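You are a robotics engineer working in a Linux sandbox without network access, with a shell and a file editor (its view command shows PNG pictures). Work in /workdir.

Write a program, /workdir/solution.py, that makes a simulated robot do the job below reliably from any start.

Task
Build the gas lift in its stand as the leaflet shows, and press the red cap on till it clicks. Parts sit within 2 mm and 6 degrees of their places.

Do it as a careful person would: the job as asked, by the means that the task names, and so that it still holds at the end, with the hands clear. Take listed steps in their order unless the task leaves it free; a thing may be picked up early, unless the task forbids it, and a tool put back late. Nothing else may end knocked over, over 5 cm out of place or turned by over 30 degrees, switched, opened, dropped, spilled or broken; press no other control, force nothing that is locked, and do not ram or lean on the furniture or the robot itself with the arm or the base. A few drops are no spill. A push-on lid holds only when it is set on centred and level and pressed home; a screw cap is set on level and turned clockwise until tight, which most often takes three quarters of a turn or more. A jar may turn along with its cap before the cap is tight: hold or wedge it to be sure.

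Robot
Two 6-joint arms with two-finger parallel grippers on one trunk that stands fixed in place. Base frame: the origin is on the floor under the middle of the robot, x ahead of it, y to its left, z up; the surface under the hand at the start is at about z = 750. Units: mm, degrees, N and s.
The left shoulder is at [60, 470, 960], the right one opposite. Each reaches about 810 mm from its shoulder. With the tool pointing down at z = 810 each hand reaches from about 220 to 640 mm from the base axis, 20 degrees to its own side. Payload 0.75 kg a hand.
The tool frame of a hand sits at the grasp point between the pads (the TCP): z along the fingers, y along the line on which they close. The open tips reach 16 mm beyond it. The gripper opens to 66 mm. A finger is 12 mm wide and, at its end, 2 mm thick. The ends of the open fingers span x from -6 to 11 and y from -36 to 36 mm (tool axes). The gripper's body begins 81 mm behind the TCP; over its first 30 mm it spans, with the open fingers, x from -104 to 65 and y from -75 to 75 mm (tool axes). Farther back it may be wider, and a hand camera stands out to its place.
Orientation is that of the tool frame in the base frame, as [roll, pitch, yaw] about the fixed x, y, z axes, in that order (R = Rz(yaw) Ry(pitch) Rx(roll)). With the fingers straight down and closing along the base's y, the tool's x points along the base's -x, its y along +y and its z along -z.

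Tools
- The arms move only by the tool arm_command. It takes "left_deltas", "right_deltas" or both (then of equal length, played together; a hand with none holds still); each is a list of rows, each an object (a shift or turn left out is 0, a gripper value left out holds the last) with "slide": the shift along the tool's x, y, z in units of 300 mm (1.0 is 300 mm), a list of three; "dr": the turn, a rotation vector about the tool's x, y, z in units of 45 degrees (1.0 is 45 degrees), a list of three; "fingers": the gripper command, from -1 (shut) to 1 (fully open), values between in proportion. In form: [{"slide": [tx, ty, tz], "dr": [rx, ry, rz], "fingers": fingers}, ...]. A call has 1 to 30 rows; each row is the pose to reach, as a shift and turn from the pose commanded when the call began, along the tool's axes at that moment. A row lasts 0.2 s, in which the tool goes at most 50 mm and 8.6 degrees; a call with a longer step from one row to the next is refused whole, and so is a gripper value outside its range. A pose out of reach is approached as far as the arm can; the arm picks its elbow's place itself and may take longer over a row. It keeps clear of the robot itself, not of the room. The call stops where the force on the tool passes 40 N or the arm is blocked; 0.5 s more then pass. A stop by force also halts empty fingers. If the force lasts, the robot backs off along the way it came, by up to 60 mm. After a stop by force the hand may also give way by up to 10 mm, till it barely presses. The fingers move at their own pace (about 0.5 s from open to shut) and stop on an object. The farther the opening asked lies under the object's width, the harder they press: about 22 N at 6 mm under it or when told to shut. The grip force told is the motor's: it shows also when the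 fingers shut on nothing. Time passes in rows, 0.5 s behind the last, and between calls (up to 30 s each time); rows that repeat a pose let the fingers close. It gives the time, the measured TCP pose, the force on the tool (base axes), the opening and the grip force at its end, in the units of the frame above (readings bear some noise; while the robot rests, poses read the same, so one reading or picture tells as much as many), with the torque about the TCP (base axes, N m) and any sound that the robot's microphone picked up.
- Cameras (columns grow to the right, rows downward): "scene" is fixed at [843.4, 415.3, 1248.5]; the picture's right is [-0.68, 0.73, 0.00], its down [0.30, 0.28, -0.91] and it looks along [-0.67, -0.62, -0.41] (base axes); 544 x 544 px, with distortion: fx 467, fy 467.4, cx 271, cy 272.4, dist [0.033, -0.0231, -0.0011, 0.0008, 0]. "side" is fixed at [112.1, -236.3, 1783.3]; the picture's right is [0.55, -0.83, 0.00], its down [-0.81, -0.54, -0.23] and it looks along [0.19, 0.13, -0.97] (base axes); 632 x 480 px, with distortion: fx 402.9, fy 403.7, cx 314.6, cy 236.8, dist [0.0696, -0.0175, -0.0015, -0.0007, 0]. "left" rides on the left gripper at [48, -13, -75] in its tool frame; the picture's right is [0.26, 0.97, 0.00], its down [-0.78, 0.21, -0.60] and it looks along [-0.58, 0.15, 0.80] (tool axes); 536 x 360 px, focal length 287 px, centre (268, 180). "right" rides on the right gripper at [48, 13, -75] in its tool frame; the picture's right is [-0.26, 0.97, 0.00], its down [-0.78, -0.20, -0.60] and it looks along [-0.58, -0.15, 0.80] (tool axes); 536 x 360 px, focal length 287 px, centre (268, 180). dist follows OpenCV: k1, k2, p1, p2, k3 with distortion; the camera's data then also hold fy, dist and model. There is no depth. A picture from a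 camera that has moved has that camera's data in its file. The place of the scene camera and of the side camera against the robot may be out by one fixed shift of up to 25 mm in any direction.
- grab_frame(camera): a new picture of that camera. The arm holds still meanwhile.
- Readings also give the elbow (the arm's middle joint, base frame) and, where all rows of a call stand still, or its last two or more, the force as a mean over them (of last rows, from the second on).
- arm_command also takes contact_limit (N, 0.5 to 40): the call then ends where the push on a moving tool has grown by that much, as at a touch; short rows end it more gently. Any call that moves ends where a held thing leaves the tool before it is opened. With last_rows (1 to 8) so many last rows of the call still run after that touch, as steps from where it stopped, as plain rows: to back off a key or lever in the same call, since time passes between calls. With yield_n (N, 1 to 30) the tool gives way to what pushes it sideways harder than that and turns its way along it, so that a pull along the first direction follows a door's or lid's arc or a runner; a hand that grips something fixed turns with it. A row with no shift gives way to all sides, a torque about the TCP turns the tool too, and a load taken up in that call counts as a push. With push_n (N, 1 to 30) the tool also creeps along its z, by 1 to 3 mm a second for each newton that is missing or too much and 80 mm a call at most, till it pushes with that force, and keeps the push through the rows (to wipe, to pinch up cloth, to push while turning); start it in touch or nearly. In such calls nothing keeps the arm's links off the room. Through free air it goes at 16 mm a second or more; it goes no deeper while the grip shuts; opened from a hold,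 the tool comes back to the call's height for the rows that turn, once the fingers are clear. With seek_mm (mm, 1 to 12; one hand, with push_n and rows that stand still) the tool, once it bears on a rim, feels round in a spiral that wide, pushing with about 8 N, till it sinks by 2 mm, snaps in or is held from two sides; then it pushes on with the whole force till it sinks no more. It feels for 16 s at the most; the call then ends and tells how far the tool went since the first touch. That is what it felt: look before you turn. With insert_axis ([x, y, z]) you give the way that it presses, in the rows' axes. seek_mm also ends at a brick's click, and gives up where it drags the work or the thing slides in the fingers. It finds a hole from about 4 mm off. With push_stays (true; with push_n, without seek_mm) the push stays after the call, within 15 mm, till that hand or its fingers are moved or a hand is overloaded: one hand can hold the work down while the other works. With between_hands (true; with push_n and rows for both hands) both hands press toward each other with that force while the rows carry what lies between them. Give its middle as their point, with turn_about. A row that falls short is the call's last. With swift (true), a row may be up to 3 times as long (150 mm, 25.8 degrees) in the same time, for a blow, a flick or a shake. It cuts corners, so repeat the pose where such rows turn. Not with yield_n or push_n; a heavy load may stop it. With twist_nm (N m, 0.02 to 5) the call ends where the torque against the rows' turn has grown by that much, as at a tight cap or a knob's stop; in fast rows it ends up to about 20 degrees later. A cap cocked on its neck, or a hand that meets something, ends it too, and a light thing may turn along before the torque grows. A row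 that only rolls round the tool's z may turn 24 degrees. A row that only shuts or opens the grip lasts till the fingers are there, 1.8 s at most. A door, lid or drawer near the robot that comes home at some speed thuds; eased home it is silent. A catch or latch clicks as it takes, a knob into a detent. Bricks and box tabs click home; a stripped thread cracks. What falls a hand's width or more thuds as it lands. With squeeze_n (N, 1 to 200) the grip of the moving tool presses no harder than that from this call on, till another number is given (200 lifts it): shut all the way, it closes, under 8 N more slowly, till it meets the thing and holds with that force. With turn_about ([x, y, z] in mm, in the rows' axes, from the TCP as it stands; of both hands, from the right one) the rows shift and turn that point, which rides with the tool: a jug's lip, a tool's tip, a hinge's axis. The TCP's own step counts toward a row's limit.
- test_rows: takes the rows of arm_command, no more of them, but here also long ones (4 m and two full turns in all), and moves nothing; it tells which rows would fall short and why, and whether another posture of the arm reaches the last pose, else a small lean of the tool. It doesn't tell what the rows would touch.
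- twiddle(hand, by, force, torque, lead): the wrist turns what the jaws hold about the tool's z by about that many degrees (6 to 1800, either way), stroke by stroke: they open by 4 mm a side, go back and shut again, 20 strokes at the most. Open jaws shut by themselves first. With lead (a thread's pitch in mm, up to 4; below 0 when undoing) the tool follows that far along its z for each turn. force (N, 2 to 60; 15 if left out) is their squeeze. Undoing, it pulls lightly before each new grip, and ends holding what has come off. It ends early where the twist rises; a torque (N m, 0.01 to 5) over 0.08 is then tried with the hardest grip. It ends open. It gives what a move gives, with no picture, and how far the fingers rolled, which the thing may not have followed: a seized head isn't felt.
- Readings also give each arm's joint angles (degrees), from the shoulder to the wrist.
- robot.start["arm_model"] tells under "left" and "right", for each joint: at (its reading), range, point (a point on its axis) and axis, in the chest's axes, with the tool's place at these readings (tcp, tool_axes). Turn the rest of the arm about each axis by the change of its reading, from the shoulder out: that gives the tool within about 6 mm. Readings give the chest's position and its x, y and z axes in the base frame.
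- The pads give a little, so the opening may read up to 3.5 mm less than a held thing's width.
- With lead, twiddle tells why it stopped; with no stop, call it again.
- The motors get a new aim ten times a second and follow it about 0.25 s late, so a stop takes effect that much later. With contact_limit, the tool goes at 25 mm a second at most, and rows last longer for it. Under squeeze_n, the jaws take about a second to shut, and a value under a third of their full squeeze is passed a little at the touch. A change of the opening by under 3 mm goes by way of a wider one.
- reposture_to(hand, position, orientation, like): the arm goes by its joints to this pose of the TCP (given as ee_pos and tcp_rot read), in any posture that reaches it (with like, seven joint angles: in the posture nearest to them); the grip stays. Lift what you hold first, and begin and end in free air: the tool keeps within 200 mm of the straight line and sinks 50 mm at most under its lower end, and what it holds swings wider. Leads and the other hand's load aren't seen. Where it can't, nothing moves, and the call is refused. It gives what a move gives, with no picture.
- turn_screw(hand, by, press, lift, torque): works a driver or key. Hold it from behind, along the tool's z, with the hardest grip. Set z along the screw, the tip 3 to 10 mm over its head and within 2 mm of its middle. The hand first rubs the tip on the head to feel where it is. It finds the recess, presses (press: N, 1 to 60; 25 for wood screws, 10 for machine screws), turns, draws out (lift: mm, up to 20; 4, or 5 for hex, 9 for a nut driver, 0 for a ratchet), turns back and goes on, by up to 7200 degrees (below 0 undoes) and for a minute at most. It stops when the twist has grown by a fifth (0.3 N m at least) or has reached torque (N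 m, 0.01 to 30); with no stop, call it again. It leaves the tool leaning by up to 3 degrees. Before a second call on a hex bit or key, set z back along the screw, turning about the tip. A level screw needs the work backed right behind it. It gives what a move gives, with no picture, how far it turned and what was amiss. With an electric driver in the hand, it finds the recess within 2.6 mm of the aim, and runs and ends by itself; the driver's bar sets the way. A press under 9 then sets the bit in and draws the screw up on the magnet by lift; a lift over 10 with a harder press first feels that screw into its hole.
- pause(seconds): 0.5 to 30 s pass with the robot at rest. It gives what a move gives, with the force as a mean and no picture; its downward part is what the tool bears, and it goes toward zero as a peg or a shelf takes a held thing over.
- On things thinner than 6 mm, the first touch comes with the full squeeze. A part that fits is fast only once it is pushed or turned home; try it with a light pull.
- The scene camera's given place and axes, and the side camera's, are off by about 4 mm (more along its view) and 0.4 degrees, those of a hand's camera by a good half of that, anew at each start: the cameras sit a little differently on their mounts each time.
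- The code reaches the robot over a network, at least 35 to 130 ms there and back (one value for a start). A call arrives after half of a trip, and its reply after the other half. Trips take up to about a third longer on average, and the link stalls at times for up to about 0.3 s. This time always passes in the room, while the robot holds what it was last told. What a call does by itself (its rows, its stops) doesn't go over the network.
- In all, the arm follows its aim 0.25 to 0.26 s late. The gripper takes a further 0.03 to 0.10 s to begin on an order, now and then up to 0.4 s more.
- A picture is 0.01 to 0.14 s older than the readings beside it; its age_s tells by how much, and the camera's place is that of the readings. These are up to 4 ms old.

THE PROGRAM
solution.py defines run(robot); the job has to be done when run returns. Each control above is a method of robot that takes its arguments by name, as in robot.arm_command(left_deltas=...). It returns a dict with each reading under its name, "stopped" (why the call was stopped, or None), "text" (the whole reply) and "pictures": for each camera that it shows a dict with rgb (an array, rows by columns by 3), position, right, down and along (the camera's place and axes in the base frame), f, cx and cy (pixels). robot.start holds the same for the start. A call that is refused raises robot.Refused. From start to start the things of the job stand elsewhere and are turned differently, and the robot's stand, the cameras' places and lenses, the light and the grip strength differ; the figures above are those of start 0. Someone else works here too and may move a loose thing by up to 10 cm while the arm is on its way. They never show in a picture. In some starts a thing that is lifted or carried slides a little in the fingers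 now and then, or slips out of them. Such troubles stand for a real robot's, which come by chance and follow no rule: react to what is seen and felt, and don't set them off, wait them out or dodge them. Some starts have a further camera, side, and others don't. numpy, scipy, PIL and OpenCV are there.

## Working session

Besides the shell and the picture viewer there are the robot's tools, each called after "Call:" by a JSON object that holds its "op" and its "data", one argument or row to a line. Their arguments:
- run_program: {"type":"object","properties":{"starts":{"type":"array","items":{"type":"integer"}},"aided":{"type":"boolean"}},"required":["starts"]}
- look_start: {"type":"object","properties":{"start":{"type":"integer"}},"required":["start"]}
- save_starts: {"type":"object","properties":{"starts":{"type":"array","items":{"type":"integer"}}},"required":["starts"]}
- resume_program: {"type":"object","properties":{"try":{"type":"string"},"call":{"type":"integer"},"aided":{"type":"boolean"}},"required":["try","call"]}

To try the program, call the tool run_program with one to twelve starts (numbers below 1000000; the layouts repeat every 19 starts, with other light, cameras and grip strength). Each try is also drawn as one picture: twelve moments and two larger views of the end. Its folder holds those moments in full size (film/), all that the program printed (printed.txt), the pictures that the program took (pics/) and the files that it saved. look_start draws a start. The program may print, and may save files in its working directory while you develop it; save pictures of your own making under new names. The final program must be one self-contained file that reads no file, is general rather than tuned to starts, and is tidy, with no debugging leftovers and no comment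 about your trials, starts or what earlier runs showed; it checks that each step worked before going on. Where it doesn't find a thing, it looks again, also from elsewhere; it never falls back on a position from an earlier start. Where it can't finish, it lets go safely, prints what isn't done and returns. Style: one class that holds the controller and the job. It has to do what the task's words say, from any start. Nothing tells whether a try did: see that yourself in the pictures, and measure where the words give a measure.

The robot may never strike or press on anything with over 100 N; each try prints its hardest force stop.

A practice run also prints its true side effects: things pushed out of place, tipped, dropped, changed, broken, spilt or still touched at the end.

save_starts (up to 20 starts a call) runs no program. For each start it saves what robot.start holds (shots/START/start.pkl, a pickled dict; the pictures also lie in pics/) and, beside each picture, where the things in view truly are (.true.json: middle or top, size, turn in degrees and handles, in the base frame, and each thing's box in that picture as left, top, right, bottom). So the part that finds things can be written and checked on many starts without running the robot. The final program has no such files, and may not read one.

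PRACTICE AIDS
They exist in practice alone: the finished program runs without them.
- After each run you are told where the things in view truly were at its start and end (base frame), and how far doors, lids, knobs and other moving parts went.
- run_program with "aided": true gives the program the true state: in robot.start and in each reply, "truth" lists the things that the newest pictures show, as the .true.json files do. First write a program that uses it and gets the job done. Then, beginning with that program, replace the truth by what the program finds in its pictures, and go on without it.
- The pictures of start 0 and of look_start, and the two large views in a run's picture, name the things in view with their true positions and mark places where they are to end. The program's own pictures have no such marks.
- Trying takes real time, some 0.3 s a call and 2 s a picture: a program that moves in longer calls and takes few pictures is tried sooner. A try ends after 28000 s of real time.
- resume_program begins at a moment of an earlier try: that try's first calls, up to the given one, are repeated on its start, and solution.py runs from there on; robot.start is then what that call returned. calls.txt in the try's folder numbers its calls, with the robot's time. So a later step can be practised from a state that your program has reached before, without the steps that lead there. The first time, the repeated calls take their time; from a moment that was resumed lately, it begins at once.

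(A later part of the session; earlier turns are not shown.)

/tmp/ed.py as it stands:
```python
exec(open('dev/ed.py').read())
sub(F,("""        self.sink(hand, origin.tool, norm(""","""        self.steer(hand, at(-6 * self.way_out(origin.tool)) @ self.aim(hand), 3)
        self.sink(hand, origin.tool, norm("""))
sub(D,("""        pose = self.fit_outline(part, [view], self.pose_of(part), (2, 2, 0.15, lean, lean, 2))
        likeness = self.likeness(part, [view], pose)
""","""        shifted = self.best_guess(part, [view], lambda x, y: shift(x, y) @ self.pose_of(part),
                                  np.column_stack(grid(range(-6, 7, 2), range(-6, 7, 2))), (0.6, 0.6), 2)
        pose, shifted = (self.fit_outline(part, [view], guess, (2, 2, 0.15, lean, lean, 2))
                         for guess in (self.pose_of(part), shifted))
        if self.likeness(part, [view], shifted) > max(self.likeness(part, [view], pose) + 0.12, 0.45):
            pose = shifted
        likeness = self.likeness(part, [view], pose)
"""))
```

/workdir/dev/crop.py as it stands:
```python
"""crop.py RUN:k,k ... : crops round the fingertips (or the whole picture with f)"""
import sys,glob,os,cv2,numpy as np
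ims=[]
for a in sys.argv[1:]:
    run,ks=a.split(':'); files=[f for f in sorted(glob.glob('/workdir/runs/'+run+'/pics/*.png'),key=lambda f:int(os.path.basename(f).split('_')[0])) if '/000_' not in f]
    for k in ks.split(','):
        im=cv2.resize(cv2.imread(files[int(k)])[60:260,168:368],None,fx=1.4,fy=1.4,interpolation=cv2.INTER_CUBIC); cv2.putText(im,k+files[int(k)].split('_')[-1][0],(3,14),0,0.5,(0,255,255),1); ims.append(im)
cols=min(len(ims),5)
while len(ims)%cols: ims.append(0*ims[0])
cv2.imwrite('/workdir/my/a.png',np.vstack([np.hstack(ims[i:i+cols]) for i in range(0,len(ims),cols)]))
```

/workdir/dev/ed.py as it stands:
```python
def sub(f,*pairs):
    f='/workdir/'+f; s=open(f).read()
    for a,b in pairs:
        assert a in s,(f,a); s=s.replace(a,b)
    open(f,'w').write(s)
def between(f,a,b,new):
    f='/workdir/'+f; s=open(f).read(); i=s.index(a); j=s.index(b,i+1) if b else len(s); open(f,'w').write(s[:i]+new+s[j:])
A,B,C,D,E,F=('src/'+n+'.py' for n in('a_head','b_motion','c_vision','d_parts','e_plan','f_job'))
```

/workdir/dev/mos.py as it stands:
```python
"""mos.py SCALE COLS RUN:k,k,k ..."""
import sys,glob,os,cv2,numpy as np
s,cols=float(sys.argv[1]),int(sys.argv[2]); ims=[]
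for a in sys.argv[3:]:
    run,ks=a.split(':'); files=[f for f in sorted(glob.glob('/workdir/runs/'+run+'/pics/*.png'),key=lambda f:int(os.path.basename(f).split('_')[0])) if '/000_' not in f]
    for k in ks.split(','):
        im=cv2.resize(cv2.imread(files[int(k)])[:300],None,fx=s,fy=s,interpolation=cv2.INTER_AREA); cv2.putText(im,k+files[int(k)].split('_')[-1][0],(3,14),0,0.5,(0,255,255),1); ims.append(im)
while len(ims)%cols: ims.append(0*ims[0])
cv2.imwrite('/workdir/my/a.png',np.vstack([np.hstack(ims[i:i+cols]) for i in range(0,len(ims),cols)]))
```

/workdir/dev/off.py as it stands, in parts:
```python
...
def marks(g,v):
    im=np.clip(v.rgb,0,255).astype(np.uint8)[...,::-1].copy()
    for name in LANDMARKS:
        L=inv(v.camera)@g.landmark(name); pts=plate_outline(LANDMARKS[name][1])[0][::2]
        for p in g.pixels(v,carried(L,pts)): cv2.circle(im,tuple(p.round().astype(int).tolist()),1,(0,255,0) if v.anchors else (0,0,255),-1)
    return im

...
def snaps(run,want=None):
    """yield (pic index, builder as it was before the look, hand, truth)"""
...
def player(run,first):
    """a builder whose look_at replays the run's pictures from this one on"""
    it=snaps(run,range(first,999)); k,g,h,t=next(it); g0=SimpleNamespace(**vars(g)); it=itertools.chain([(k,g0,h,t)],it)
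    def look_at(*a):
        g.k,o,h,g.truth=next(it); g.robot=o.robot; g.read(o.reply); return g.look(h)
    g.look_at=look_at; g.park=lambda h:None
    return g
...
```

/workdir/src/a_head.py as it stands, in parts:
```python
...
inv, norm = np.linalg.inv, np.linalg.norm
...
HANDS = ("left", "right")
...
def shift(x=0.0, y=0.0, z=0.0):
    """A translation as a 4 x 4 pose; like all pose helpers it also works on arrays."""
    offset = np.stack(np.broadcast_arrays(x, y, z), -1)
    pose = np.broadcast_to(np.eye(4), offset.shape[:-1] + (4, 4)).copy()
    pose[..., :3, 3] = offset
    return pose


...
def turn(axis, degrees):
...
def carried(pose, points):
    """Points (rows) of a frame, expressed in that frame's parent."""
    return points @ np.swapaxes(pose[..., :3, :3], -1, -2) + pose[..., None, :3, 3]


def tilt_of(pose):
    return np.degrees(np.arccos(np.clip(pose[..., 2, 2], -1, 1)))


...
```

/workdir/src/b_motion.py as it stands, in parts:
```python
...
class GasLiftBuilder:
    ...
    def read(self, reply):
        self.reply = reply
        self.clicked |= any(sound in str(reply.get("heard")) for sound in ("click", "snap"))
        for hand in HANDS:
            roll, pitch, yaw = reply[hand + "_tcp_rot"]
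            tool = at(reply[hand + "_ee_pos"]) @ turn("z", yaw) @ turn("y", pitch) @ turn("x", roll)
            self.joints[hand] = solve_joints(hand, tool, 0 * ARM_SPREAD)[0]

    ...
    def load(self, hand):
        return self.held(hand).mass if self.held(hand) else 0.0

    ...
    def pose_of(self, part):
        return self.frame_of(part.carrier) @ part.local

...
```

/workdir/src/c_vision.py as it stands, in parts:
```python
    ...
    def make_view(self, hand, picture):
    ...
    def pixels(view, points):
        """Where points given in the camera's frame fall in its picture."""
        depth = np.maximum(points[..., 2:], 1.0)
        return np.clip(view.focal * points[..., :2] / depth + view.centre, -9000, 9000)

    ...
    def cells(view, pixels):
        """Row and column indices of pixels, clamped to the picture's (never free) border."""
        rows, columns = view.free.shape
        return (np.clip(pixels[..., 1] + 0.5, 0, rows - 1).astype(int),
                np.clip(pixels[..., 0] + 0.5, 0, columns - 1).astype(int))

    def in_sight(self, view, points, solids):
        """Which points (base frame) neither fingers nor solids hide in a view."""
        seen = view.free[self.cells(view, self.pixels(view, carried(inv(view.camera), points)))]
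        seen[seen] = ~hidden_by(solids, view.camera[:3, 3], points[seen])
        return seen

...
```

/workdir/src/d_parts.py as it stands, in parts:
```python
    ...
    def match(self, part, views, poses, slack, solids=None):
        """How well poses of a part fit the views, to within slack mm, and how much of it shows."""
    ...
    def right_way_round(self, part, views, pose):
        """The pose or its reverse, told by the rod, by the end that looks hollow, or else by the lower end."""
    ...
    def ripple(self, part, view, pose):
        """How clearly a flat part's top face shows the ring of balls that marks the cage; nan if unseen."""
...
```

View /workdir/runs/033_start220/film.png

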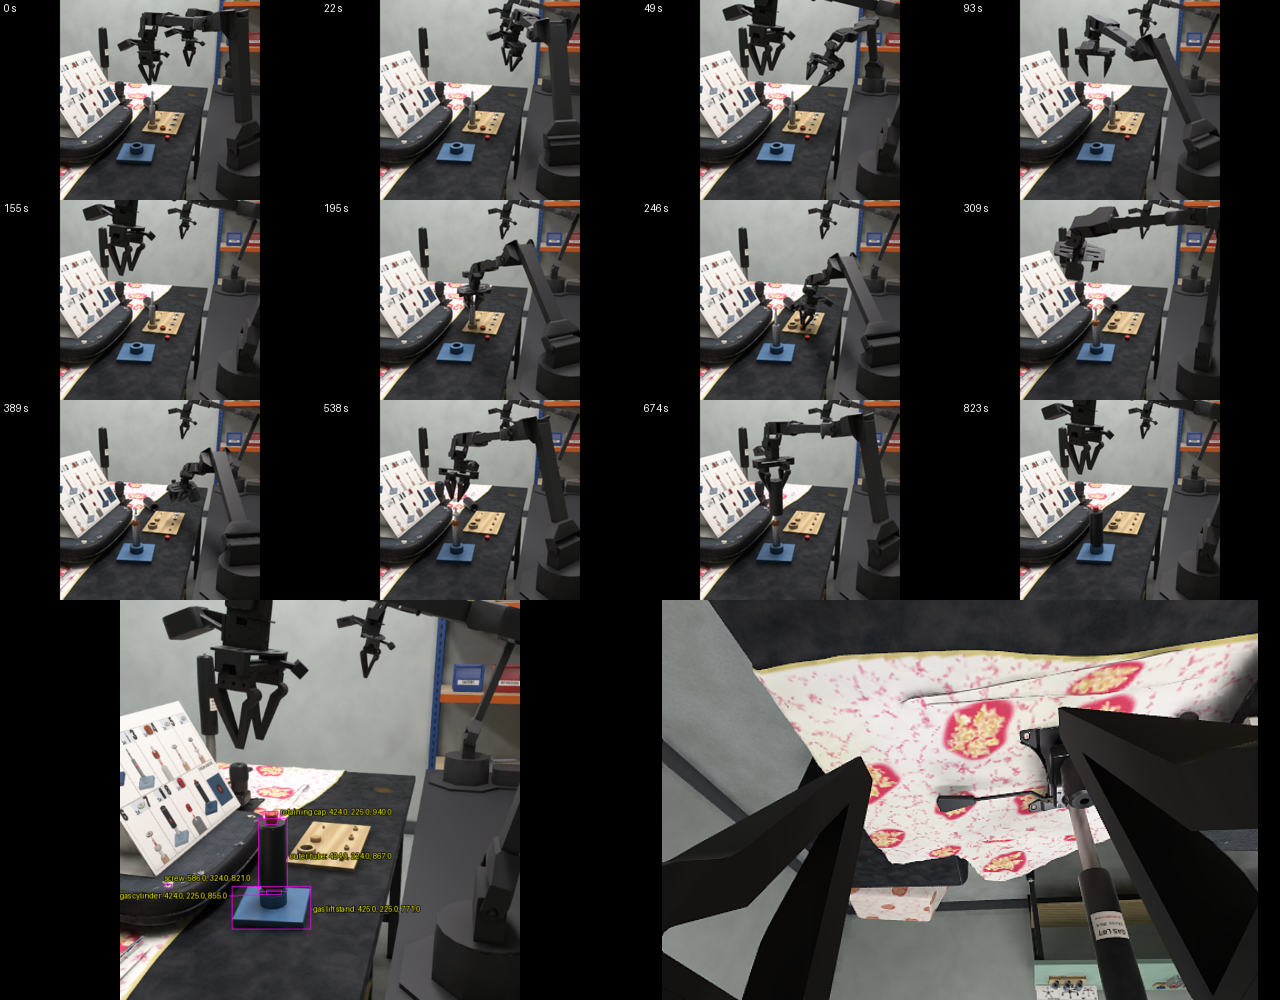

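Call:
{"op": "run_program", "data": {
  "starts": [3101,3102,3103,3104,3105,3106,3107,3108],
  "aided": true
}}

```text
start 3101: the program ran to its end; ended at 2270 s after 1527 calls; force stops 0; side effects: gl cap is still touched; picture: runs/034_start3101/film.png
truly, at the start (base frame, mm): gas lift stand middle [448.0, 95.0, 771.0], turned -101.0 degrees; gas cylinder middle [511.0, -95.0, 851.0], turned -92.0 degrees; rubber buffer middle [355.0, -346.0, 758.0], turned 10.0 degrees; bearing washer middle [425.0, -148.0, 771.0], turned -92.0 degrees; ball cage middle [423.0, -213.0, 772.0], turned -92.0 degrees; bearing washer middle [421.0, -278.0, 771.0], turned -92.0 degrees; outer tube middle [422.0, -81.0, 825.0], turned 57.0 degrees; retaining cap middle [494.0, -24.0, 761.0], turned 172.0 degrees; gas lift parts board middle [469.0, -184.0, 766.0], turned -92.0 degrees; tension knob middle [764.0, -439.0, 846.0], turned to 720.0 degrees (shut 0.0, open 2160.0); gas lift column middle [846.0, -434.0, 1078.0], slid to 100.0 (shut 0.0, open 100.0); flat screwdriver middle [818.0, -242.0, 764.0], turned 6.0 degrees; rocking housing middle [819.0, -435.0, 809.0], turned to -0.0 degrees (shut 0.0, open 12.0); screw middle [636.0, 224.0, 821.0], turned -90.0 degrees
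truly, at the end (base frame, mm): gas lift stand middle [448.0, 95.0, 771.0], turned -101.0 degrees; gas cylinder middle [448.0, 94.0, 855.0], turned -50.0 degrees; ball cage middle [449.0, 94.0, 921.0], turned -123.0 degrees; bearing washer middle [449.0, 94.0, 924.0], turned 177.0 degrees; outer tube middle [448.0, 93.0, 867.0], turned 54.0 degrees; retaining cap middle [440.0, 98.0, 961.0], turned -157.0 degrees; screw middle [636.0, 224.0, 821.0], turned -90.0 degrees; gas lift leaflet middle [770.0, -10.0, 963.0], turned -90.0 degrees; gas lift parts board middle [470.0, -184.0, 766.0], turned -91.0 degrees; screw middle [763.0, 217.0, 821.0], turned -90.0 degrees; chair seat middle [828.0, 32.0, 790.0], turned -90.0 degrees
truly, parts that move: tension knob turns from 0 (shut) to 2160 (open) degrees: 720 at the start, 720 to 720 on the way, 720 at the end; gas lift column slides from 0 (shut) to 100 (open) mm: 100 at the start, 100 to 100 on the way, 100 at the end; rocking housing turns from 0 (shut) to 12 (open) degrees: -0 at the start, -0 to -0 on the way, -0 at the end
Trouble: the red cap won't go on.
Trouble: the red cap won't go on.
Trouble: the red cap won't go on.
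Trouble: the red cap won't go on.
Trouble: the red cap won't go on.
Trouble: the red cap won't go on.
Trouble: the red cap won't go on.
Trouble: the red cap won't go on.
Trouble: the red cap won't go on.
rec)
         ~~~~^^^^^
  File "solution.py", line 1764, in main
    g=GasLiftBuilder(rec); go(g)
                           ~~^^^
  File "solution.py", line 1762, in go
    g.stand_back=sb; g.pick=pk; g.build(); P('END',[p.name for p in g.undone()],'cpu %.0f'%time.process_time())
                                ~~~~~~~^^
  File "solution.py", line 1659, in build
    self.stand_back()
    ~~~~~~~~~~~~~~~^^
  File "solution.py", line 1759, in sb
    if n[0]>MAXT[0]: raise SystemError('too many troubles')
                     ^^^^^^^^^^^^^^^^^^^^^^^^^^^^^^^^^^^^^^
SystemError: too many troubles

start 3102: the program ran to its end; ended at 883 s after 471 calls; force stops 0; side effects: none; picture: runs/034_start3102/film.png
truly, at the start (base frame, mm): gas lift stand middle [363.0, 167.0, 771.0], turned 56.0 degrees; gas cylinder middle [456.0, 3.0, 851.0], turned -90.0 degrees; rubber buffer middle [323.0, -139.0, 758.0], turned 66.0 degrees; bearing washer middle [371.0, -52.0, 771.0], turned -90.0 degrees; ball cage middle [372.0, -117.0, 772.0], turned -90.0 degrees; bearing washer middle [372.0, -182.0, 771.0], turned -90.0 degrees; outer tube middle [482.0, -335.0, 775.0], turned 2.0 degrees; retaining cap middle [351.0, -285.0, 759.0], turned -92.0 degrees; screw middle [586.0, 324.0, 821.0], turned -90.0 degrees; gas lift parts board middle [417.0, -87.0, 766.0], turned -90.0 degrees; gas lift leaflet middle [720.0, 90.0, 963.0], turned -90.0 degrees; tension knob middle [714.0, -339.0, 846.0], turned to 720.0 degrees (shut 0.0, open 2160.0);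 gas lift column middle [796.0, -334.0, 1078.0], slid to 100.0 (shut 0.0, open 100.0); screw middle [713.0, 316.0, 821.0], turned -90.0 degrees; flat screwdriver middle [768.0, -142.0, 764.0], turned 6.0 degrees; rocking housing middle [769.0, -335.0, 809.0], turned to -0.0 degrees (shut 0.0, open 12.0)
truly, at the end (base frame, mm): gas lift stand middle [363.0, 167.0, 771.0], turned 56.0 degrees; gas cylinder middle [362.0, 167.0, 855.0], turned -98.0 degrees; rubber buffer middle [362.0, 167.0, 884.0], turned 88.0 degrees; bearing washer middle [362.0, 167.0, 917.0], turned -170.0 degrees; ball cage middle [363.0, 167.0, 921.0], turned -150.0 degrees; bearing washer middle [362.0, 167.0, 924.0], turned 10.0 degrees; outer tube middle [362.0, 167.0, 867.0], turned 62.0 degrees; retaining cap middle [362.0, 167.0, 940.0], turned -16.0 degrees; screw middle [586.0, 324.0, 821.0], turned -90.0 degrees
truly, parts that move: tension knob turns from 0 (shut) to 2160 (open) degrees: 720 at the start, 720 to 720 on the way, 720 at the end; gas lift column slides from 0 (shut) to 100 (open) mm: 100 at the start, 100 to 100 on the way, 100 at the end; rocking housing turns from 0 (shut) to 12 (open) degrees: -0 at the start, -0 to -0 on the way, -0 at the end; height lever turns from 0 (shut) to 10 (open) degrees: -0 at the start, -0 to -0 on the way, -0 at the end
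The gas lift is built and its cap has clicked.

start 3103: the program ran to its end; ended at 797 s after 432 calls; force stops 0; side effects: none; picture: runs/034_start3103/film.png
truly, at the start (base frame, mm): gas lift stand middle [317.0, 139.0, 771.0], turned -15.0 degrees; gas cylinder middle [379.0, -14.0, 851.0], turned -87.0 degrees; rubber buffer middle [433.0, 113.0, 758.0], turned -76.0 degrees; bearing washer middle [297.0, -73.0, 771.0], turned -87.0 degrees; ball cage middle [301.0, -138.0, 772.0], turned -87.0 degrees; bearing washer middle [304.0, -203.0, 771.0], turned -87.0 degrees; outer tube middle [418.0, -313.0, 813.0], turned -58.0 degrees; retaining cap middle [254.0, -221.0, 759.0], turned 141.0 degrees; gas lift parts board middle [344.0, -106.0, 766.0], turned -87.0 degrees; screw middle [536.0, 274.0, 821.0], turned -90.0 degrees; gas lift leaflet middle [670.0, 40.0, 963.0], turned -90.0 degrees; tension knob middle [664.0, -389.0, 846.0], turned to 720.0 degrees (shut 0.0, open 2160.0); screw middle [663.0, 267.0, 821.0], turned -90.0 degrees; flat screwdriver middle [718.0, -192.0, 764.0], turned 6.0 degrees; gas lift column middle [746.0, -384.0, 1078.0], slid to 100.0 (shut 0.0, open 100.0); chair seat middle [728.0, 82.0, 790.0], turned -90.0 degrees
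truly, at the end (base frame, mm): gas lift stand middle [317.0, 139.0, 771.0], turned -15.0 degrees; gas cylinder middle [316.0, 139.0, 855.0], turned -86.0 degrees; rubber buffer middle [316.0, 139.0, 884.0], turned -46.0 degrees; bearing washer middle [316.0, 140.0, 917.0], turned -4.0 degrees; ball cage middle [316.0, 140.0, 921.0], turned -146.0 degrees; bearing washer middle [316.0, 140.0, 924.0], turned 94.0 degrees; outer tube middle [316.0, 139.0, 867.0], turned -11.0 degrees; retaining cap middle [316.0, 139.0, 940.0], turned 94.0 degrees; gas lift column middle [746.0, -384.0, 1078.0], slid to 100.0 (shut 0.0, open 100.0); screw middle [536.0, 274.0, 821.0], turned -90.0 degrees; cross-head screwdriver middle [566.0, 450.0, 764.0], turned -95.0 degrees; tension knob middle [664.0, -389.0, 846.0], turned to 720.0 degrees (shut 0.0, open 2160.0)
truly, parts that move: tension knob turns from 0 (shut) to 2160 (open) degrees: 720 at the start, 720 to 720 on the way, 720 at the end; gas lift column slides from 0 (shut) to 100 (open) mm: 100 at the start, 100 to 100 on the way, 100 at the end; rocking housing turns from 0 (shut) to 12 (open) degrees: -0 at the start, -0 to -0 on the way, -0 at the end; height lever turns from 0 (shut) to 10 (open) degrees: -0 at the start, -0 to -0 on the way, -0 at the end
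Trouble: the red cap isn't where it was.
The gas lift is built and its cap has clicked.

start 3104: the program ran to its end; ended at 899 s after 479 calls; force stops 0; side effects: none; picture: runs/034_start3104/film.png
truly, at the start (base frame, mm): gas lift stand middle [361.0, 172.0, 771.0], turned 161.0 degrees; gas cylinder middle [405.0, -63.0, 851.0], turned -95.0 degrees; rubber buffer middle [367.0, 25.0, 758.0], turned 118.0 degrees; bearing washer middle [315.0, -111.0, 771.0], turned -95.0 degrees; ball cage middle [310.0, -176.0, 772.0], turned -95.0 degrees; bearing washer middle [304.0, -240.0, 771.0], turned -95.0 degrees; outer tube middle [397.0, -153.0, 825.0], turned -95.0 degrees; retaining cap middle [348.0, -29.0, 771.0], turned -136.0 degrees; gas lift parts board middle [357.0, -150.0, 766.0], turned -95.0 degrees; screw middle [536.0, 274.0, 821.0], turned -90.0 degrees; gas lift leaflet middle [670.0, 40.0, 963.0], turned -90.0 degrees; flat screwdriver middle [718.0, -192.0, 764.0], turned 6.0 degrees; screw middle [663.0, 267.0, 821.0], turned -90.0 degrees
truly, at the end (base frame, mm): gas lift stand middle [361.0, 172.0, 771.0], turned 161.0 degrees; gas cylinder middle [360.0, 172.0, 855.0], turned -123.0 degrees; rubber buffer middle [361.0, 172.0, 884.0], turned 161.0 degrees; bearing washer middle [361.0, 172.0, 917.0], turned 0.0 degrees; ball cage middle [360.0, 172.0, 921.0], turned -10.0 degrees; bearing washer middle [360.0, 172.0, 924.0], turned 98.0 degrees; outer tube middle [360.0, 171.0, 867.0], turned -52.0 degrees; retaining cap middle [360.0, 172.0, 940.0], turned -113.0 degrees; gas lift column middle [746.0, -384.0, 1078.0], slid to 100.0 (shut 0.0, open 100.0); screw middle [536.0, 274.0, 821.0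], turned -90.0 degrees; tension knob middle [664.0, -389.0, 846.0], turned to 720.0 degrees (shut 0.0, open 2160.0); cross-head screwdriver middle [566.0, 450.0, 764.0], turned -95.0 degrees
truly, parts that move: gas lift column slides from 0 (shut) to 100 (open) mm: 100 at the start, 100 to 100 on the way, 100 at the end; tension knob turns from 0 (shut) to 2160 (open) degrees: 720 at the start, 720 to 720 on the way, 720 at the end; rocking housing turns from 0 (shut) to 12 (open) degrees: -0 at the start, -0 to -0 on the way, -0 at the end
Trouble: the rubber buffer isn't where it was.
The gas lift is built and its cap has clicked.

start 3105: the program ran to its end; ended at 919 s after 454 calls; force stops 0; side effects: none; picture: runs/034_start3105/film.png
truly, at the start (base frame, mm): gas lift stand middle [418.0, 70.0, 771.0], turned 89.0 degrees; gas cylinder middle [508.0, -82.0, 851.0], turned -89.0 degrees; rubber buffer middle [523.0, -2.0, 758.0], turned -101.0 degrees; bearing washer middle [424.0, -139.0, 771.0], turned -89.0 degrees; ball cage middle [425.0, -204.0, 772.0], turned -89.0 degrees; bearing washer middle [426.0, -269.0, 771.0], turned -89.0 degrees; outer tube middle [489.0, -211.0, 825.0], turned -159.0 degrees; retaining cap middle [420.0, -361.0, 759.0], turned -123.0 degrees; gas lift parts board middle [469.0, -173.0, 766.0], turned -89.0 degrees
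truly, at the end (base frame, mm): gas lift stand middle [418.0, 70.0, 771.0], turned 89.0 degrees; gas cylinder middle [418.0, 70.0, 855.0], turned -82.0 degrees; rubber buffer middle [418.0, 69.0, 884.0], turned -96.0 degrees; bearing washer middle [418.0, 70.0, 917.0], turned 8.0 degrees; ball cage middle [418.0, 70.0, 921.0], turned -22.0 degrees; bearing washer middle [418.0, 70.0, 924.0], turned -120.0 degrees; outer tube middle [418.0, 70.0, 867.0], turned -120.0 degrees; retaining cap middle [418.0, 70.0, 940.0], turned -146.0 degrees
truly, parts that move: tension knob turns from 0 (shut) to 2160 (open) degrees: 720 at the start, 720 to 720 on the way, 720 at the end; rocking housing turns from 0 (shut) to 12 (open) degrees: -0 at the start, -0 to -0 on the way, -0 at the end; gas lift column slides from 0 (shut) to 100 (open) mm: 100 at the start, 100 to 100 on the way, 100 at the end
Trouble: the stand isn't where it was.
The gas lift is built and its cap has clicked.

start 3106: the program ran to its end; ended at 783 s after 409 calls; force stops 0; side effects: none; picture: runs/034_start3106/film.png
truly, at the start (base frame, mm): gas lift stand middle [425.0, 71.0, 771.0], turned -137.0 degrees; gas cylinder middle [502.0, -143.0, 851.0], turned -89.0 degrees; rubber buffer middle [463.0, -87.0, 764.0], turned -83.0 degrees; bearing washer middle [418.0, -199.0, 771.0], turned -89.0 degrees; ball cage middle [419.0, -264.0, 772.0], turned -89.0 degrees; bearing washer middle [420.0, -329.0, 771.0], turned -89.0 degrees; outer tube middle [465.0, -410.0, 813.0], turned -96.0 degrees; retaining cap middle [340.0, -142.0, 759.0], turned 17.0 degrees; gas lift parts board middle [464.0, -234.0, 766.0], turned -89.0 degrees; screw middle [636.0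, 174.0, 821.0], turned -90.0 degrees; tension knob middle [764.0, -489.0, 846.0], turned to 720.0 degrees (shut 0.0, open 2160.0); flat screwdriver middle [818.0, -292.0, 764.0], turned 6.0 degrees; gas lift leaflet middle [770.0, -60.0, 963.0], turned -90.0 degrees
truly, at the end (base frame, mm): gas lift stand middle [425.0, 71.0, 771.0], turned -137.0 degrees; gas cylinder middle [426.0, 71.0, 855.0], turned -50.0 degrees; rubber buffer middle [425.0, 70.0, 884.0], turned -86.0 degrees; bearing washer middle [426.0, 71.0, 917.0], turned 49.0 degrees; ball cage middle [425.0, 71.0, 921.0], turned 67.0 degrees; bearing washer middle [425.0, 71.0, 924.0], turned 74.0 degrees; outer tube middle [426.0, 70.0, 867.0], turned -40.0 degrees; retaining cap middle [426.0, 71.0, 940.0], turned 34.0 degrees
truly, parts that move: tension knob turns from 0 (shut) to 2160 (open) degrees: 720 at the start, 720 to 720 on the way, 720 at the end; rocking housing turns from 0 (shut) to 12 (open) degrees: -0 at the start, -0 to -0 on the way, -0 at the end
The gas lift is built and its cap has clicked.

start 3107: the program ran to its end; ended at 713 s after 376 calls; force stops 0; side effects: none; picture: runs/034_start3107/film.png
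truly, at the start (base frame, mm): gas lift stand middle [289.0, 82.0, 771.0], turned 9.0 degrees; gas cylinder middle [340.0, -150.0, 851.0], turned -90.0 degrees; rubber buffer middle [245.0, -399.0, 758.0], turned -20.0 degrees; bearing washer middle [255.0, -205.0, 771.0], turned -90.0 degrees; ball cage middle [255.0, -270.0, 772.0], turned -90.0 degrees; bearing washer middle [255.0, -335.0, 771.0], turned -90.0 degrees; outer tube middle [291.0, -55.0, 813.0], turned 72.0 degrees; retaining cap middle [207.0, -240.0, 759.0], turned -140.0 degrees; screw middle [486.0, 174.0, 821.0], turned -90.0 degrees; gas lift leaflet middle [620.0, -60.0, 963.0], turned -90.0 degrees; screw middle [613.0, 167.0, 821.0], turned -90.0 degrees; gas lift parts board middle [300.0, -240.0, 766.0], turned -90.0 degrees; chair seat middle [678.0, -18.0, 790.0], turned -90.0 degrees; tension knob middle [614.0, -489.0, 846.0], turned to 720.0 degrees (shut 0.0, open 2160.0); gas lift column middle [696.0, -484.0, 1078.0], slid to 100.0 (shut 0.0, open 100.0); screw middle [590.0, 319.0, 769.0], turned -159.0 degrees
truly, at the end (base frame, mm): gas lift stand middle [289.0, 82.0, 771.0], turned 9.0 degrees; gas cylinder middle [289.0, 82.0, 855.0], turned -61.0 degrees; rubber buffer middle [289.0, 82.0, 884.0], turned 131.0 degrees; bearing washer middle [289.0, 82.0, 917.0], turned 146.0 degrees; ball cage middle [289.0, 82.0, 921.0], turned 148.0 degrees; bearing washer middle [289.0, 82.0, 924.0], turned 148.0 degrees; outer tube middle [289.0, 81.0, 867.0], turned 82.0 degrees; retaining cap middle [289.0, 82.0, 940.0], turned 127.0 degrees; gas lift column middle [696.0, -484.0, 1078.0], slid to 100.0 (shut 0.0, open 100.0); tension knob middle [614.0, -489.0, 846.0],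 turned to 720.0 degrees (shut 0.0, open 2160.0); cross-head screwdriver middle [516.0, 350.0, 764.0], turned -95.0 degrees; screw middle [576.0, 370.0, 770.0], turned 172.0 degrees
truly, parts that move: tension knob turns from 0 (shut) to 2160 (open) degrees: 720 at the start, 720 to 720 on the way, 720 at the end; gas lift column slides from 0 (shut) to 100 (open) mm: 100 at the start, 100 to 100 on the way, 100 at the end; rocking housing turns from 0 (shut) to 12 (open) degrees: -0 at the start, -0 to -0 on the way, -0 at the end
The gas lift is built and its cap has clicked.

start 3108: the program ran to its end; ended at 768 s after 421 calls; force stops 0; side effects: none; picture: runs/034_start3108/film.png
truly, at the start (base frame, mm): gas lift stand middle [425.0, 225.0, 771.0], turned -82.0 degrees; gas cylinder middle [425.0, -13.0, 851.0], turned -90.0 degrees; rubber buffer middle [373.0, -3.0, 770.0], turned 18.0 degrees; bearing washer middle [340.0, -68.0, 771.0], turned -90.0 degrees; ball cage middle [340.0, -133.0, 772.0], turned -90.0 degrees; bearing washer middle [340.0, -198.0, 771.0], turned -90.0 degrees; outer tube middle [514.0, -303.0, 775.0], turned 34.0 degrees; retaining cap middle [336.0, 72.0, 759.0], turned 54.0 degrees; gas lift parts board middle [385.0, -103.0, 766.0], turned -90.0 degrees; screw middle [586.0, 324.0, 821.0], turned -90.0 degrees; gas lift leaflet middle [720.0, 90.0, 963.0], turned -90.0 degrees; flat screwdriver middle [768.0, -142.0, 764.0], turned 6.0 degrees; tension knob middle [714.0, -339.0, 846.0], turned to 720.0 degrees (shut 0.0, open 2160.0); screw middle [713.0, 317.0, 821.0], turned -90.0 degrees
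truly, at the end (base frame, mm): gas lift stand middle [425.0, 225.0, 771.0], turned -82.0 degrees; gas cylinder middle [424.0, 225.0, 855.0], turned -41.0 degrees; rubber buffer middle [424.0, 224.0, 884.0], turned 77.0 degrees; bearing washer middle [425.0, 225.0, 917.0], turned -133.0 degrees; ball cage middle [425.0, 225.0, 921.0], turned 14.0 degrees; bearing washer middle [425.0, 225.0, 924.0], turned 22.0 degrees; outer tube middle [423.0, 225.0, 867.0], turned 108.0 degrees; retaining cap middle [424.0, 225.0, 940.0], turned 78.0 degrees; screw middle [586.0, 324.0, 821.0], turned -90.0 degrees
truly, parts that move: tension knob turns from 0 (shut) to 2160 (open) degrees: 720 at the start, 720 to 720 on the way, 720 at the end; gas lift column slides from 0 (shut) to 100 (open) mm: 100 at the start, 100 to 100 on the way, 100 at the end; rocking housing turns from 0 (shut) to 12 (open) degrees: -0 at the start, -0 to -0 on the way, -0 at the end; height lever turns from 0 (shut) to 10 (open) degrees: -0 at the start, -0 to -0 on the way, -0 at the end
The gas lift is built and its cap has clicked.
```

```bash
cd /workdir && grep -n "search cap" runs/034_start3101/out.txt | cut -c1-150; awk '/=== red cap/{f=1} f' runs/034_start3101/out.txt | head -22 | cut -c1-150; grep -E "=== red|TROUBLE|rest" runs/034_start3101/out.txt | cut -c1-110 | tail -16
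```

```text
2:#48 p19 search cap [499 -22 762]/85 [0.44 0.58 0.59]
4:#55 p22 search cap [499 -26 762]/79 [0.32 0.63 0.63]
#433 p90 === red cap right pitch -50 relay q[41 52 70 23 37 119]
#436 p91 confirm 0.60 m[45.7 -122.4 0.5]/82 t[46 -119 -1]/90 s 
#438 p92 confirm 0.67 m[45.8 -121.7 0.4]/87 t[46 -119 -1]/90 s 
#444 p92 sink 15..0 -> None F[2.5 2.5 5 3.7 3.8 4.5] lag[-0.4 -0.4 0.6]
#447 p93 cg [0.65 0.68] w21.0 [11.6 0 20.4][-51.3 -0.4] m[38.7 -121.9 58.6]/88 t[38 -120 60]/90 s
#447 p93 rest [349 0 750]/0
#450 p94 cg [0.64 0.64] w21.0 [11.2 -0.3 20.7][-50.2 0.1] m[-103.8 -95.4 22.5]/1 t[-104 -94 22]/179 sb
#452 p95 cg [0.65 0.65] w21.0 [10.9 -0.2 21.9][-50.7 0] m[-105.3 -93.4 6.2]/1 t[-106 -92 6]/177 sb
#458 p95 sink 8..-12 -> 0.4 F[4 3.3 4.4 3.7 6.7 8.3] lag[0.7 3.1 9.1]
#462 p95 === red cap left pitch -10  q[-58 47 74 -2 49 1]
#466 p96 confirm 0.75 m[-105.9 -95.6 -2.5]/0 t[-106 -95 -3]/180 sb 
#468 p97 confirm 0.75 m[-106.3 -95.5 -2.6]/0 t[-106 -95 -3]/180 sb 
#475 p97 sink 15..0 -> None F[2.7 2.7 2.5 2.7 3.2 2.2] lag[-1.2 1.2 -0.5]
#478 p98 cg [0.7 0.71] w20.1 [2.6 0 21.2][-11.9 1.1] m[-106.6 -96.7 43.5]/3 t[-107 -95 45]/179 sb
#480 p99 cg [0.71 0.7] w19.8 [2.5 0 21.4][-11.9 1] m[-0.5 -1.2 215.1]/0 t[-2 -2 215]/178 sb
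#482 p100 cg [0.71 0.7] w19.8 [2.3 0 21.5][-9.4 0.7] m[0.2 0.4 195.9]/2 t[-1 -1 196]/178 sb
#488 p100 sink 23..5 -> 14.7 F[1 0.5 0.5 0.6 3.1 5.3] lag[1.1 -0.7 2.5]
#490 p101 cg [0.69 0.69] w19.8 [2.3 0.1 21.5][-10.5 -0.4] m[-0.4 0.7 202.2]/2 t[-2 0 202]/179 sb
#496 p101 sink 23..5 -> 14.7 F[0.8 0.8 1.1 -0.8 0.9 5.7] lag[0.5 -1.9 6.1]
#498 p102 cg [0.7 0.7] w19.8 [2.3 0.1 21.6][-11 -1] m[-1.1 -1.1 205.2]/0 t[-3 -2 205]/179 sb
#502 p102 sink 23..5 -> 14.9 F[5.7 -0.5 -0.5 0.2 -0.4 4.5] lag[-0.3 -1.5 2.7]
#504 p103 cg [0.69 0.69] w19.8 [2.3 0.2 21.5][-11.1 -1.3] m[0.5 -2 204.5]/0 t[-1 -3 204]/178 sb
#433 p90 === red cap right pitch -50 relay q[41 52 70 23 37 119]
#447 p93 rest [349 0 750]/0
#462 p95 === red cap left pitch -10  q[-58 47 74 -2 49 1]
#586 p113 lower TROUBLE the red cap won't go on [0.69 0.69]
#689 p129 lower TROUBLE the red cap won't go on [0.69 0.69]
#710 p130 === red cap left pitch -10  q[-59 47 75 -1 49 1]
#819 p148 lower TROUBLE the red cap won't go on [0.66 0.66]
#917 p164 lower TROUBLE the red cap won't go on [0.67 0.66]
#938 p165 === red cap left pitch -10  q[-59 47 74 -1 50 1]
#1047 p183 lower TROUBLE the red cap won't go on [0.69 0.69]
#1149 p199 lower TROUBLE the red cap won't go on [0.69 0.69]
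#1170 p200 === red cap left pitch -10  q[-59 47 73 -1 50 1]
#1285 p218 lower TROUBLE the red cap won't go on [0.69 0.68]
#1394 p234 lower TROUBLE the red cap won't go on [0.73 0.3]
#1413 p235 === red cap left pitch -10  q[-59 47 73 -1 50 1]
#1527 p253 lower TROUBLE the red cap won't go on [0.7 0.69]
```

```bash
cd /workdir && python dev/crop.py 034_start3101:20,21,22,91,92,93,96,97 032_start213:21,22
```

```text
(no output)
```

View /workdir/my/a.png

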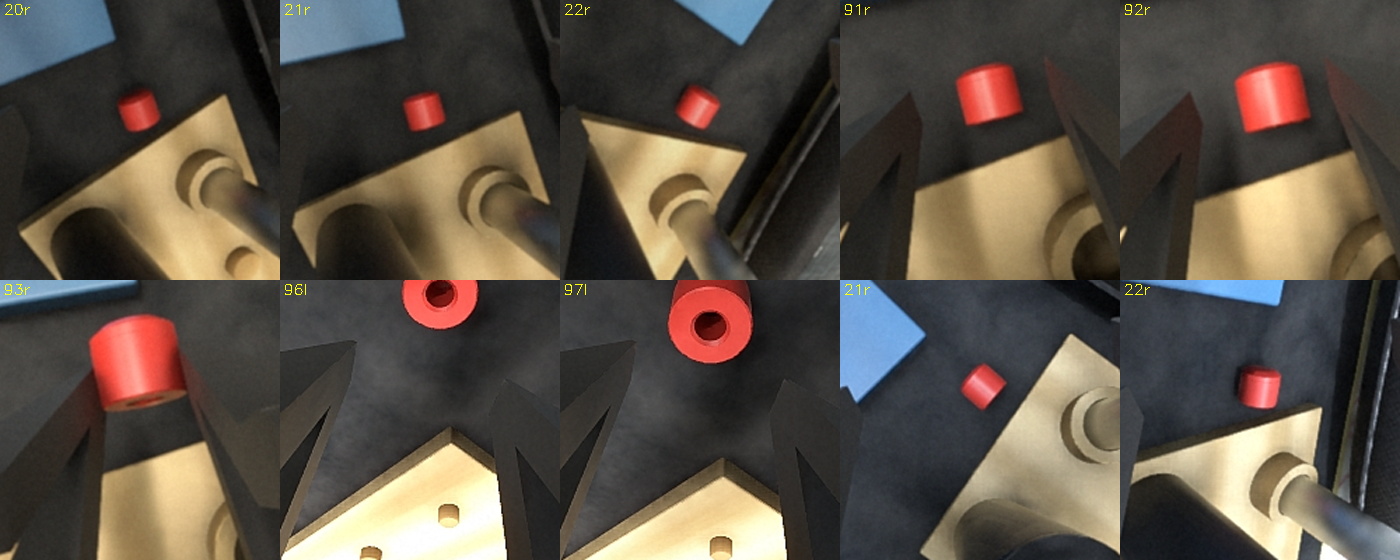

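```bash
cd /workdir && cat > dev/t17.py <<'E'
import sys
sys.argv.append('        return both[hollow.argmax()]=>        self.h=hollow[0]-hollow[1]-0.06*pose[2,2]; return both[hollow.argmax()]')
exec(open('/workdir/dev/off.py').read())
import collections; R=collections.defaultdict(list)
for run in sys.argv[1:]:
    if not os.path.exists(run+'/marks.pkl'): continue
    M={k:(tag,kind,L) for k,tag,kind,L in pickle.load(open(run+'/marks.pkl','rb')) if tag in 'cg' and kind in('cap','tube')}
    if not M: continue
    for k,g,h,t in snaps(run,list(M)):
        tag,kind,L=M[k]; p=g.parts[5+(kind=='cap')]; v=g.make_view(h,g.robot.grab_frame(h)['pictures'][h]); pose=v.camera@L
        g.right_way_round(p,[v],pose); R[tag,kind,int(round(tilt_of(pose)/90)),p.fitted].append((round(g.h,2),run[5:],k))
for k in sorted(R):
    r=sorted(R[k]); print(k,len(r),'zero',sum(x[0]==0 for x in r),'median',r[len(r)//2][0],[x for x in r if x[0]<-0.01 and '3101' not in x[1]][:8],[x[0] for x in r if '3101' in x[1]][:12:3])
E
timeout 570 python dev/t17.py runs/02[5-9]* runs/03*
```

```text
('c', 'cap', 0, False) 172 zero 0 median 0.11 [] [-0.17, -0.16, -0.16, -0.15]
('c', 'cap', 0, True) 110 zero 0 median 0.11 [] []
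('c', 'cap', 1, False) 38 zero 27 median 0.0 [] [0.0]
('c', 'tube', 0, False) 220 zero 5 median 0.08 [(-0.16, '027_start157', 127), (-0.16, '028_start178', 75), (-0.16, '032_start216', 80), (-0.15, '027_start159', 106), (-0.13, '034_start3104', 94), (-0.11, '029_start180', 65), (-0.1, '025_start102', 80), (-0.09, '025_start102', 102)] [0.06]
('c', 'tube', 1, False) 66 zero 66 median 0.0 [] []
('g', 'cap', 0, False) 446 zero 6 median 0.09 [] [-0.14, -0.14, -0.13, -0.13]
('g', 'cap', 1, False) 43 zero 28 median 0.0 [] [0.0]
('g', 'tube', 0, False) 323 zero 29 median 0.05 [(-0.14, '030_start205', 153), (-0.14, '033_start223', 76), (-0.13, '030_start202', 105), (-0.13, '030_start202', 106), (-0.13, '030_start204', 111), (-0.13, '030_start204', 153), (-0.13, '033_start221', 72), (-0.11, '027_start159', 107)] [0.0]
('g', 'tube', 1, False) 34 zero 17 median 0.01 [] []
```

```bash
cd /workdir && python dev/mos.py 0.55 5 027_start157:127 028_start178:75 032_start216:80 027_start159:106 034_start3104:94 033_start220:20,21 034_start3102:20,21 032_start212:20
```

```text
(no output)
```

View /workdir/my/a.png

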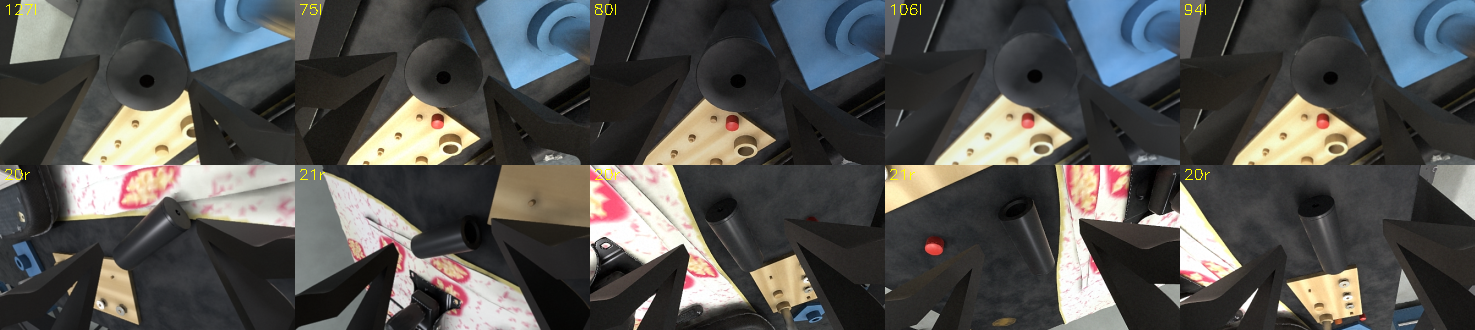

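```bash
cd /workdir && cat >> dev/t17.py <<'E'
out=collections.defaultdict(list)
for run in sys.argv[1:]:
  for kind in('tube','cap'):
    prev=None
    for l in open(run+'/out.txt'):
        m=re.match(r'#\d+ p(\d+) search %s \[.*?\]/(\d+)'%kind,l)
        if m:
            k=int(m[1])
            if prev and 0<k-prev<=6 and 60<int(m[2])<120:
                i=5+(kind=='cap')
                try: g1=player(run,k+1)
                except Exception: continue
                g=player(run,k-2); vs=[g.look_at() for _ in range(3)]
                if not g1.parts[i].carrier or g1.parts[i].carrier in HANDS: continue
                g.right_way_round(g.parts[i],vs,g1.pose_of(g1.parts[i])); out[kind].append((round(g.h,2),run[5:],k))
            prev=k
for kind in out: r=sorted(out[kind]); print(kind,len(r),r[:7],[x[0] for x in r[7::4]])
E
(timeout 570 python dev/t17.py runs/02[5-9]* runs/03* | tail -2 > /tmp/o1) & timeout 570 python dev/t17.py 'for share in (0.28, 0.8)]=>for share in ((0.28, 0.8) if part.kind=="cap" else (0.47,0.86))]' runs/02[5-9]* runs/03* | grep tube; wait; cat /tmp/o1
```

```text
('c', 'tube', 0, False) 220 zero 7 median 0.09 [(-0.14, '027_start157', 127), (-0.11, '028_start178', 75), (-0.1, '033_start218', 66), (-0.08, '027_start159', 106), (-0.08, '034_start3104', 94), (-0.07, '032_start216', 80), (-0.06, '029_start180', 65), (-0.05, '025_start101', 62)] [0.06]
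('c', 'tube', 1, False) 66 zero 66 median 0.0 [] []
('g', 'tube', 0, False) 323 zero 31 median 0.05 [(-0.14, '033_start223', 76), (-0.13, '030_start204', 111), (-0.13, '030_start204', 153), (-0.1, '027_start157', 128), (-0.1, '030_start202', 105), (-0.07, '027_start154', 178), (-0.07, '028_start178', 91), (-0.07, '030_start202', 106)] [0.0]
('g', 'tube', 1, False) 34 zero 21 median -0.0 [] []
tube 38 [(0.05, '025_start102', 96), (0.05, '030_start205', 22), (0.06, '030_start204', 145), (0.09, '027_start154', 165), (0.1, '028_start174', 22), (0.11, '030_start201', 105), (0.12, '026_start138', 22)] [0.12, 0.13, 0.14, 0.14, 0.14, 0.15, 0.15, 0.16]
tube 38 [(0.04, '028_start174', 108), (0.07, '025_start102', 96), (0.09, '027_start154', 165), (0.11, '030_start201', 105), (0.11, '030_start205', 145), (0.11, '031_start207', 22), (0.12, '028_start174', 22)] [0.12, 0.14, 0.14, 0.14, 0.14, 0.15, 0.15, 0.16]
cap 19 [(-0.09, '029_start179', 25), (0.0, '034_start3101', 22), (0.03, '027_start157', 25), (0.04, '026_start137', 22), (0.05, '025_start112', 25), (0.05, '025_start99', 22), (0.06, '032_start213', 22)] [0.07, 0.12, 0.18]
```

```bash
cd /workdir && python - <<'E'
exec(open('dev/ed.py').read())
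between(D,"    def right_way_round(self","    def ripple(self",'''    def right_way_round(self, part, views, pose, trust=0.0):
        """The pose or its reverse, told by the rod, by the end that looks hollow, or else by the lower end."""
        both = np.array([pose, pose @ shift(z=sum(part.steps[0][1:])) @ turn("x", 180)])
        if part.kind == "cylinder":
            return both[self.match(part, views, both, 2)[0].argmax() if tilt_of(pose) > 45 else 0]
        hollow = 0.03 * both[:, 2, 2] + (trust, 0)
        if part.kind in ("tube", "cap"):
            ring, mouth = turn("z", np.arange(0, 360, 20))[:, :3, 0], part.bores[-1][0]
            solids = self.solids(held=True, without=[part.name])
            for view, end in itertools.product(views, range(2)):
                eye = (inv(both[end]) @ view.camera)[:3, 3]
                rings = [carried(both[end], radius * ring) for radius in (3, mouth / 1.5, 0.83 * part.radius)]
                if eye[2] < -0.2 * norm(eye) and self.in_sight(view, rings[0], solids).all():
                    core, inner, outer = (np.log(np.percentile(view.rgb[self.cells(view, self.pixels(
                        view, carried(inv(view.camera), points)))].sum(1), 30) + 9) for points in rings)
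                    wide, narrow = np.clip((outer - inner, inner - core - 0.15), 0, 0.3)
                    hollow[end] += (wide - narrow - 0.12) * -eye[2] / norm(eye)
        return both[hollow.argmax()]

''')
E
timeout 570 python dev/t17.py runs/02[5-9]* runs/03*; python dev/crop.py 029_start179:23,24,25 027_start157:23,24,25 026_start137:20,21,22; grep -E "search cap|=== red" -A1 runs/029_start179/out.txt | cut -c1-120 | head
```

```text
('c', 'cap', 0, False) 172 zero 0 median 0.11 [] [-0.17, -0.16, -0.16, -0.15]
('c', 'cap', 0, True) 110 zero 0 median 0.11 [] []
('c', 'cap', 1, False) 38 zero 27 median 0.0 [] [0.0]
('c', 'tube', 0, False) 220 zero 0 median 0.33 [] [0.21]
('c', 'tube', 1, False) 66 zero 66 median 0.0 [] []
('g', 'cap', 0, False) 446 zero 6 median 0.09 [] [-0.14, -0.14, -0.13, -0.13]
('g', 'cap', 1, False) 43 zero 28 median 0.0 [] [0.0]
('g', 'tube', 0, False) 323 zero 22 median 0.24 [] [0.0]
('g', 'tube', 1, False) 34 zero 17 median 0.09 [] []
tube 38 [(0.09, '025_start102', 96), (0.09, '027_start154', 165), (0.12, '030_start205', 145), (0.15, '030_start205', 22), (0.17, '030_start205', 128), (0.23, '034_start3108', 22), (0.24, '028_start171', 22)] [0.25, 0.27, 0.28, 0.28, 0.3, 0.3, 0.31, 0.32]
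cap 19 [(-0.09, '029_start179', 25), (0.0, '034_start3101', 22), (0.03, '027_start157', 25), (0.04, '026_start137', 22), (0.05, '025_start112', 25), (0.05, '025_start99', 22), (0.06, '032_start213', 22)] [0.07, 0.12, 0.18]
#49 p19 search cap [424 -358 759]/0 [0.71 0.44 0.71]
#49 p19 search buffer [521 4 758]/0 [0.47 0.21 0.47]
--
#63 p25 search cap None [0.51 0.21 0.36]
#63 p25 search cap None [0 0.34 0.27]
#63 p25 search cap None [0 0.31 0.24]
#63 p25 search cap [422 -353 763]/100 [0 0.39 0.34]
#70 p28 search cap None [0 0.39 0.34]
#70 p28 === gas cylinder right pitch -30  q[38 36 78 12 38 -22]
```

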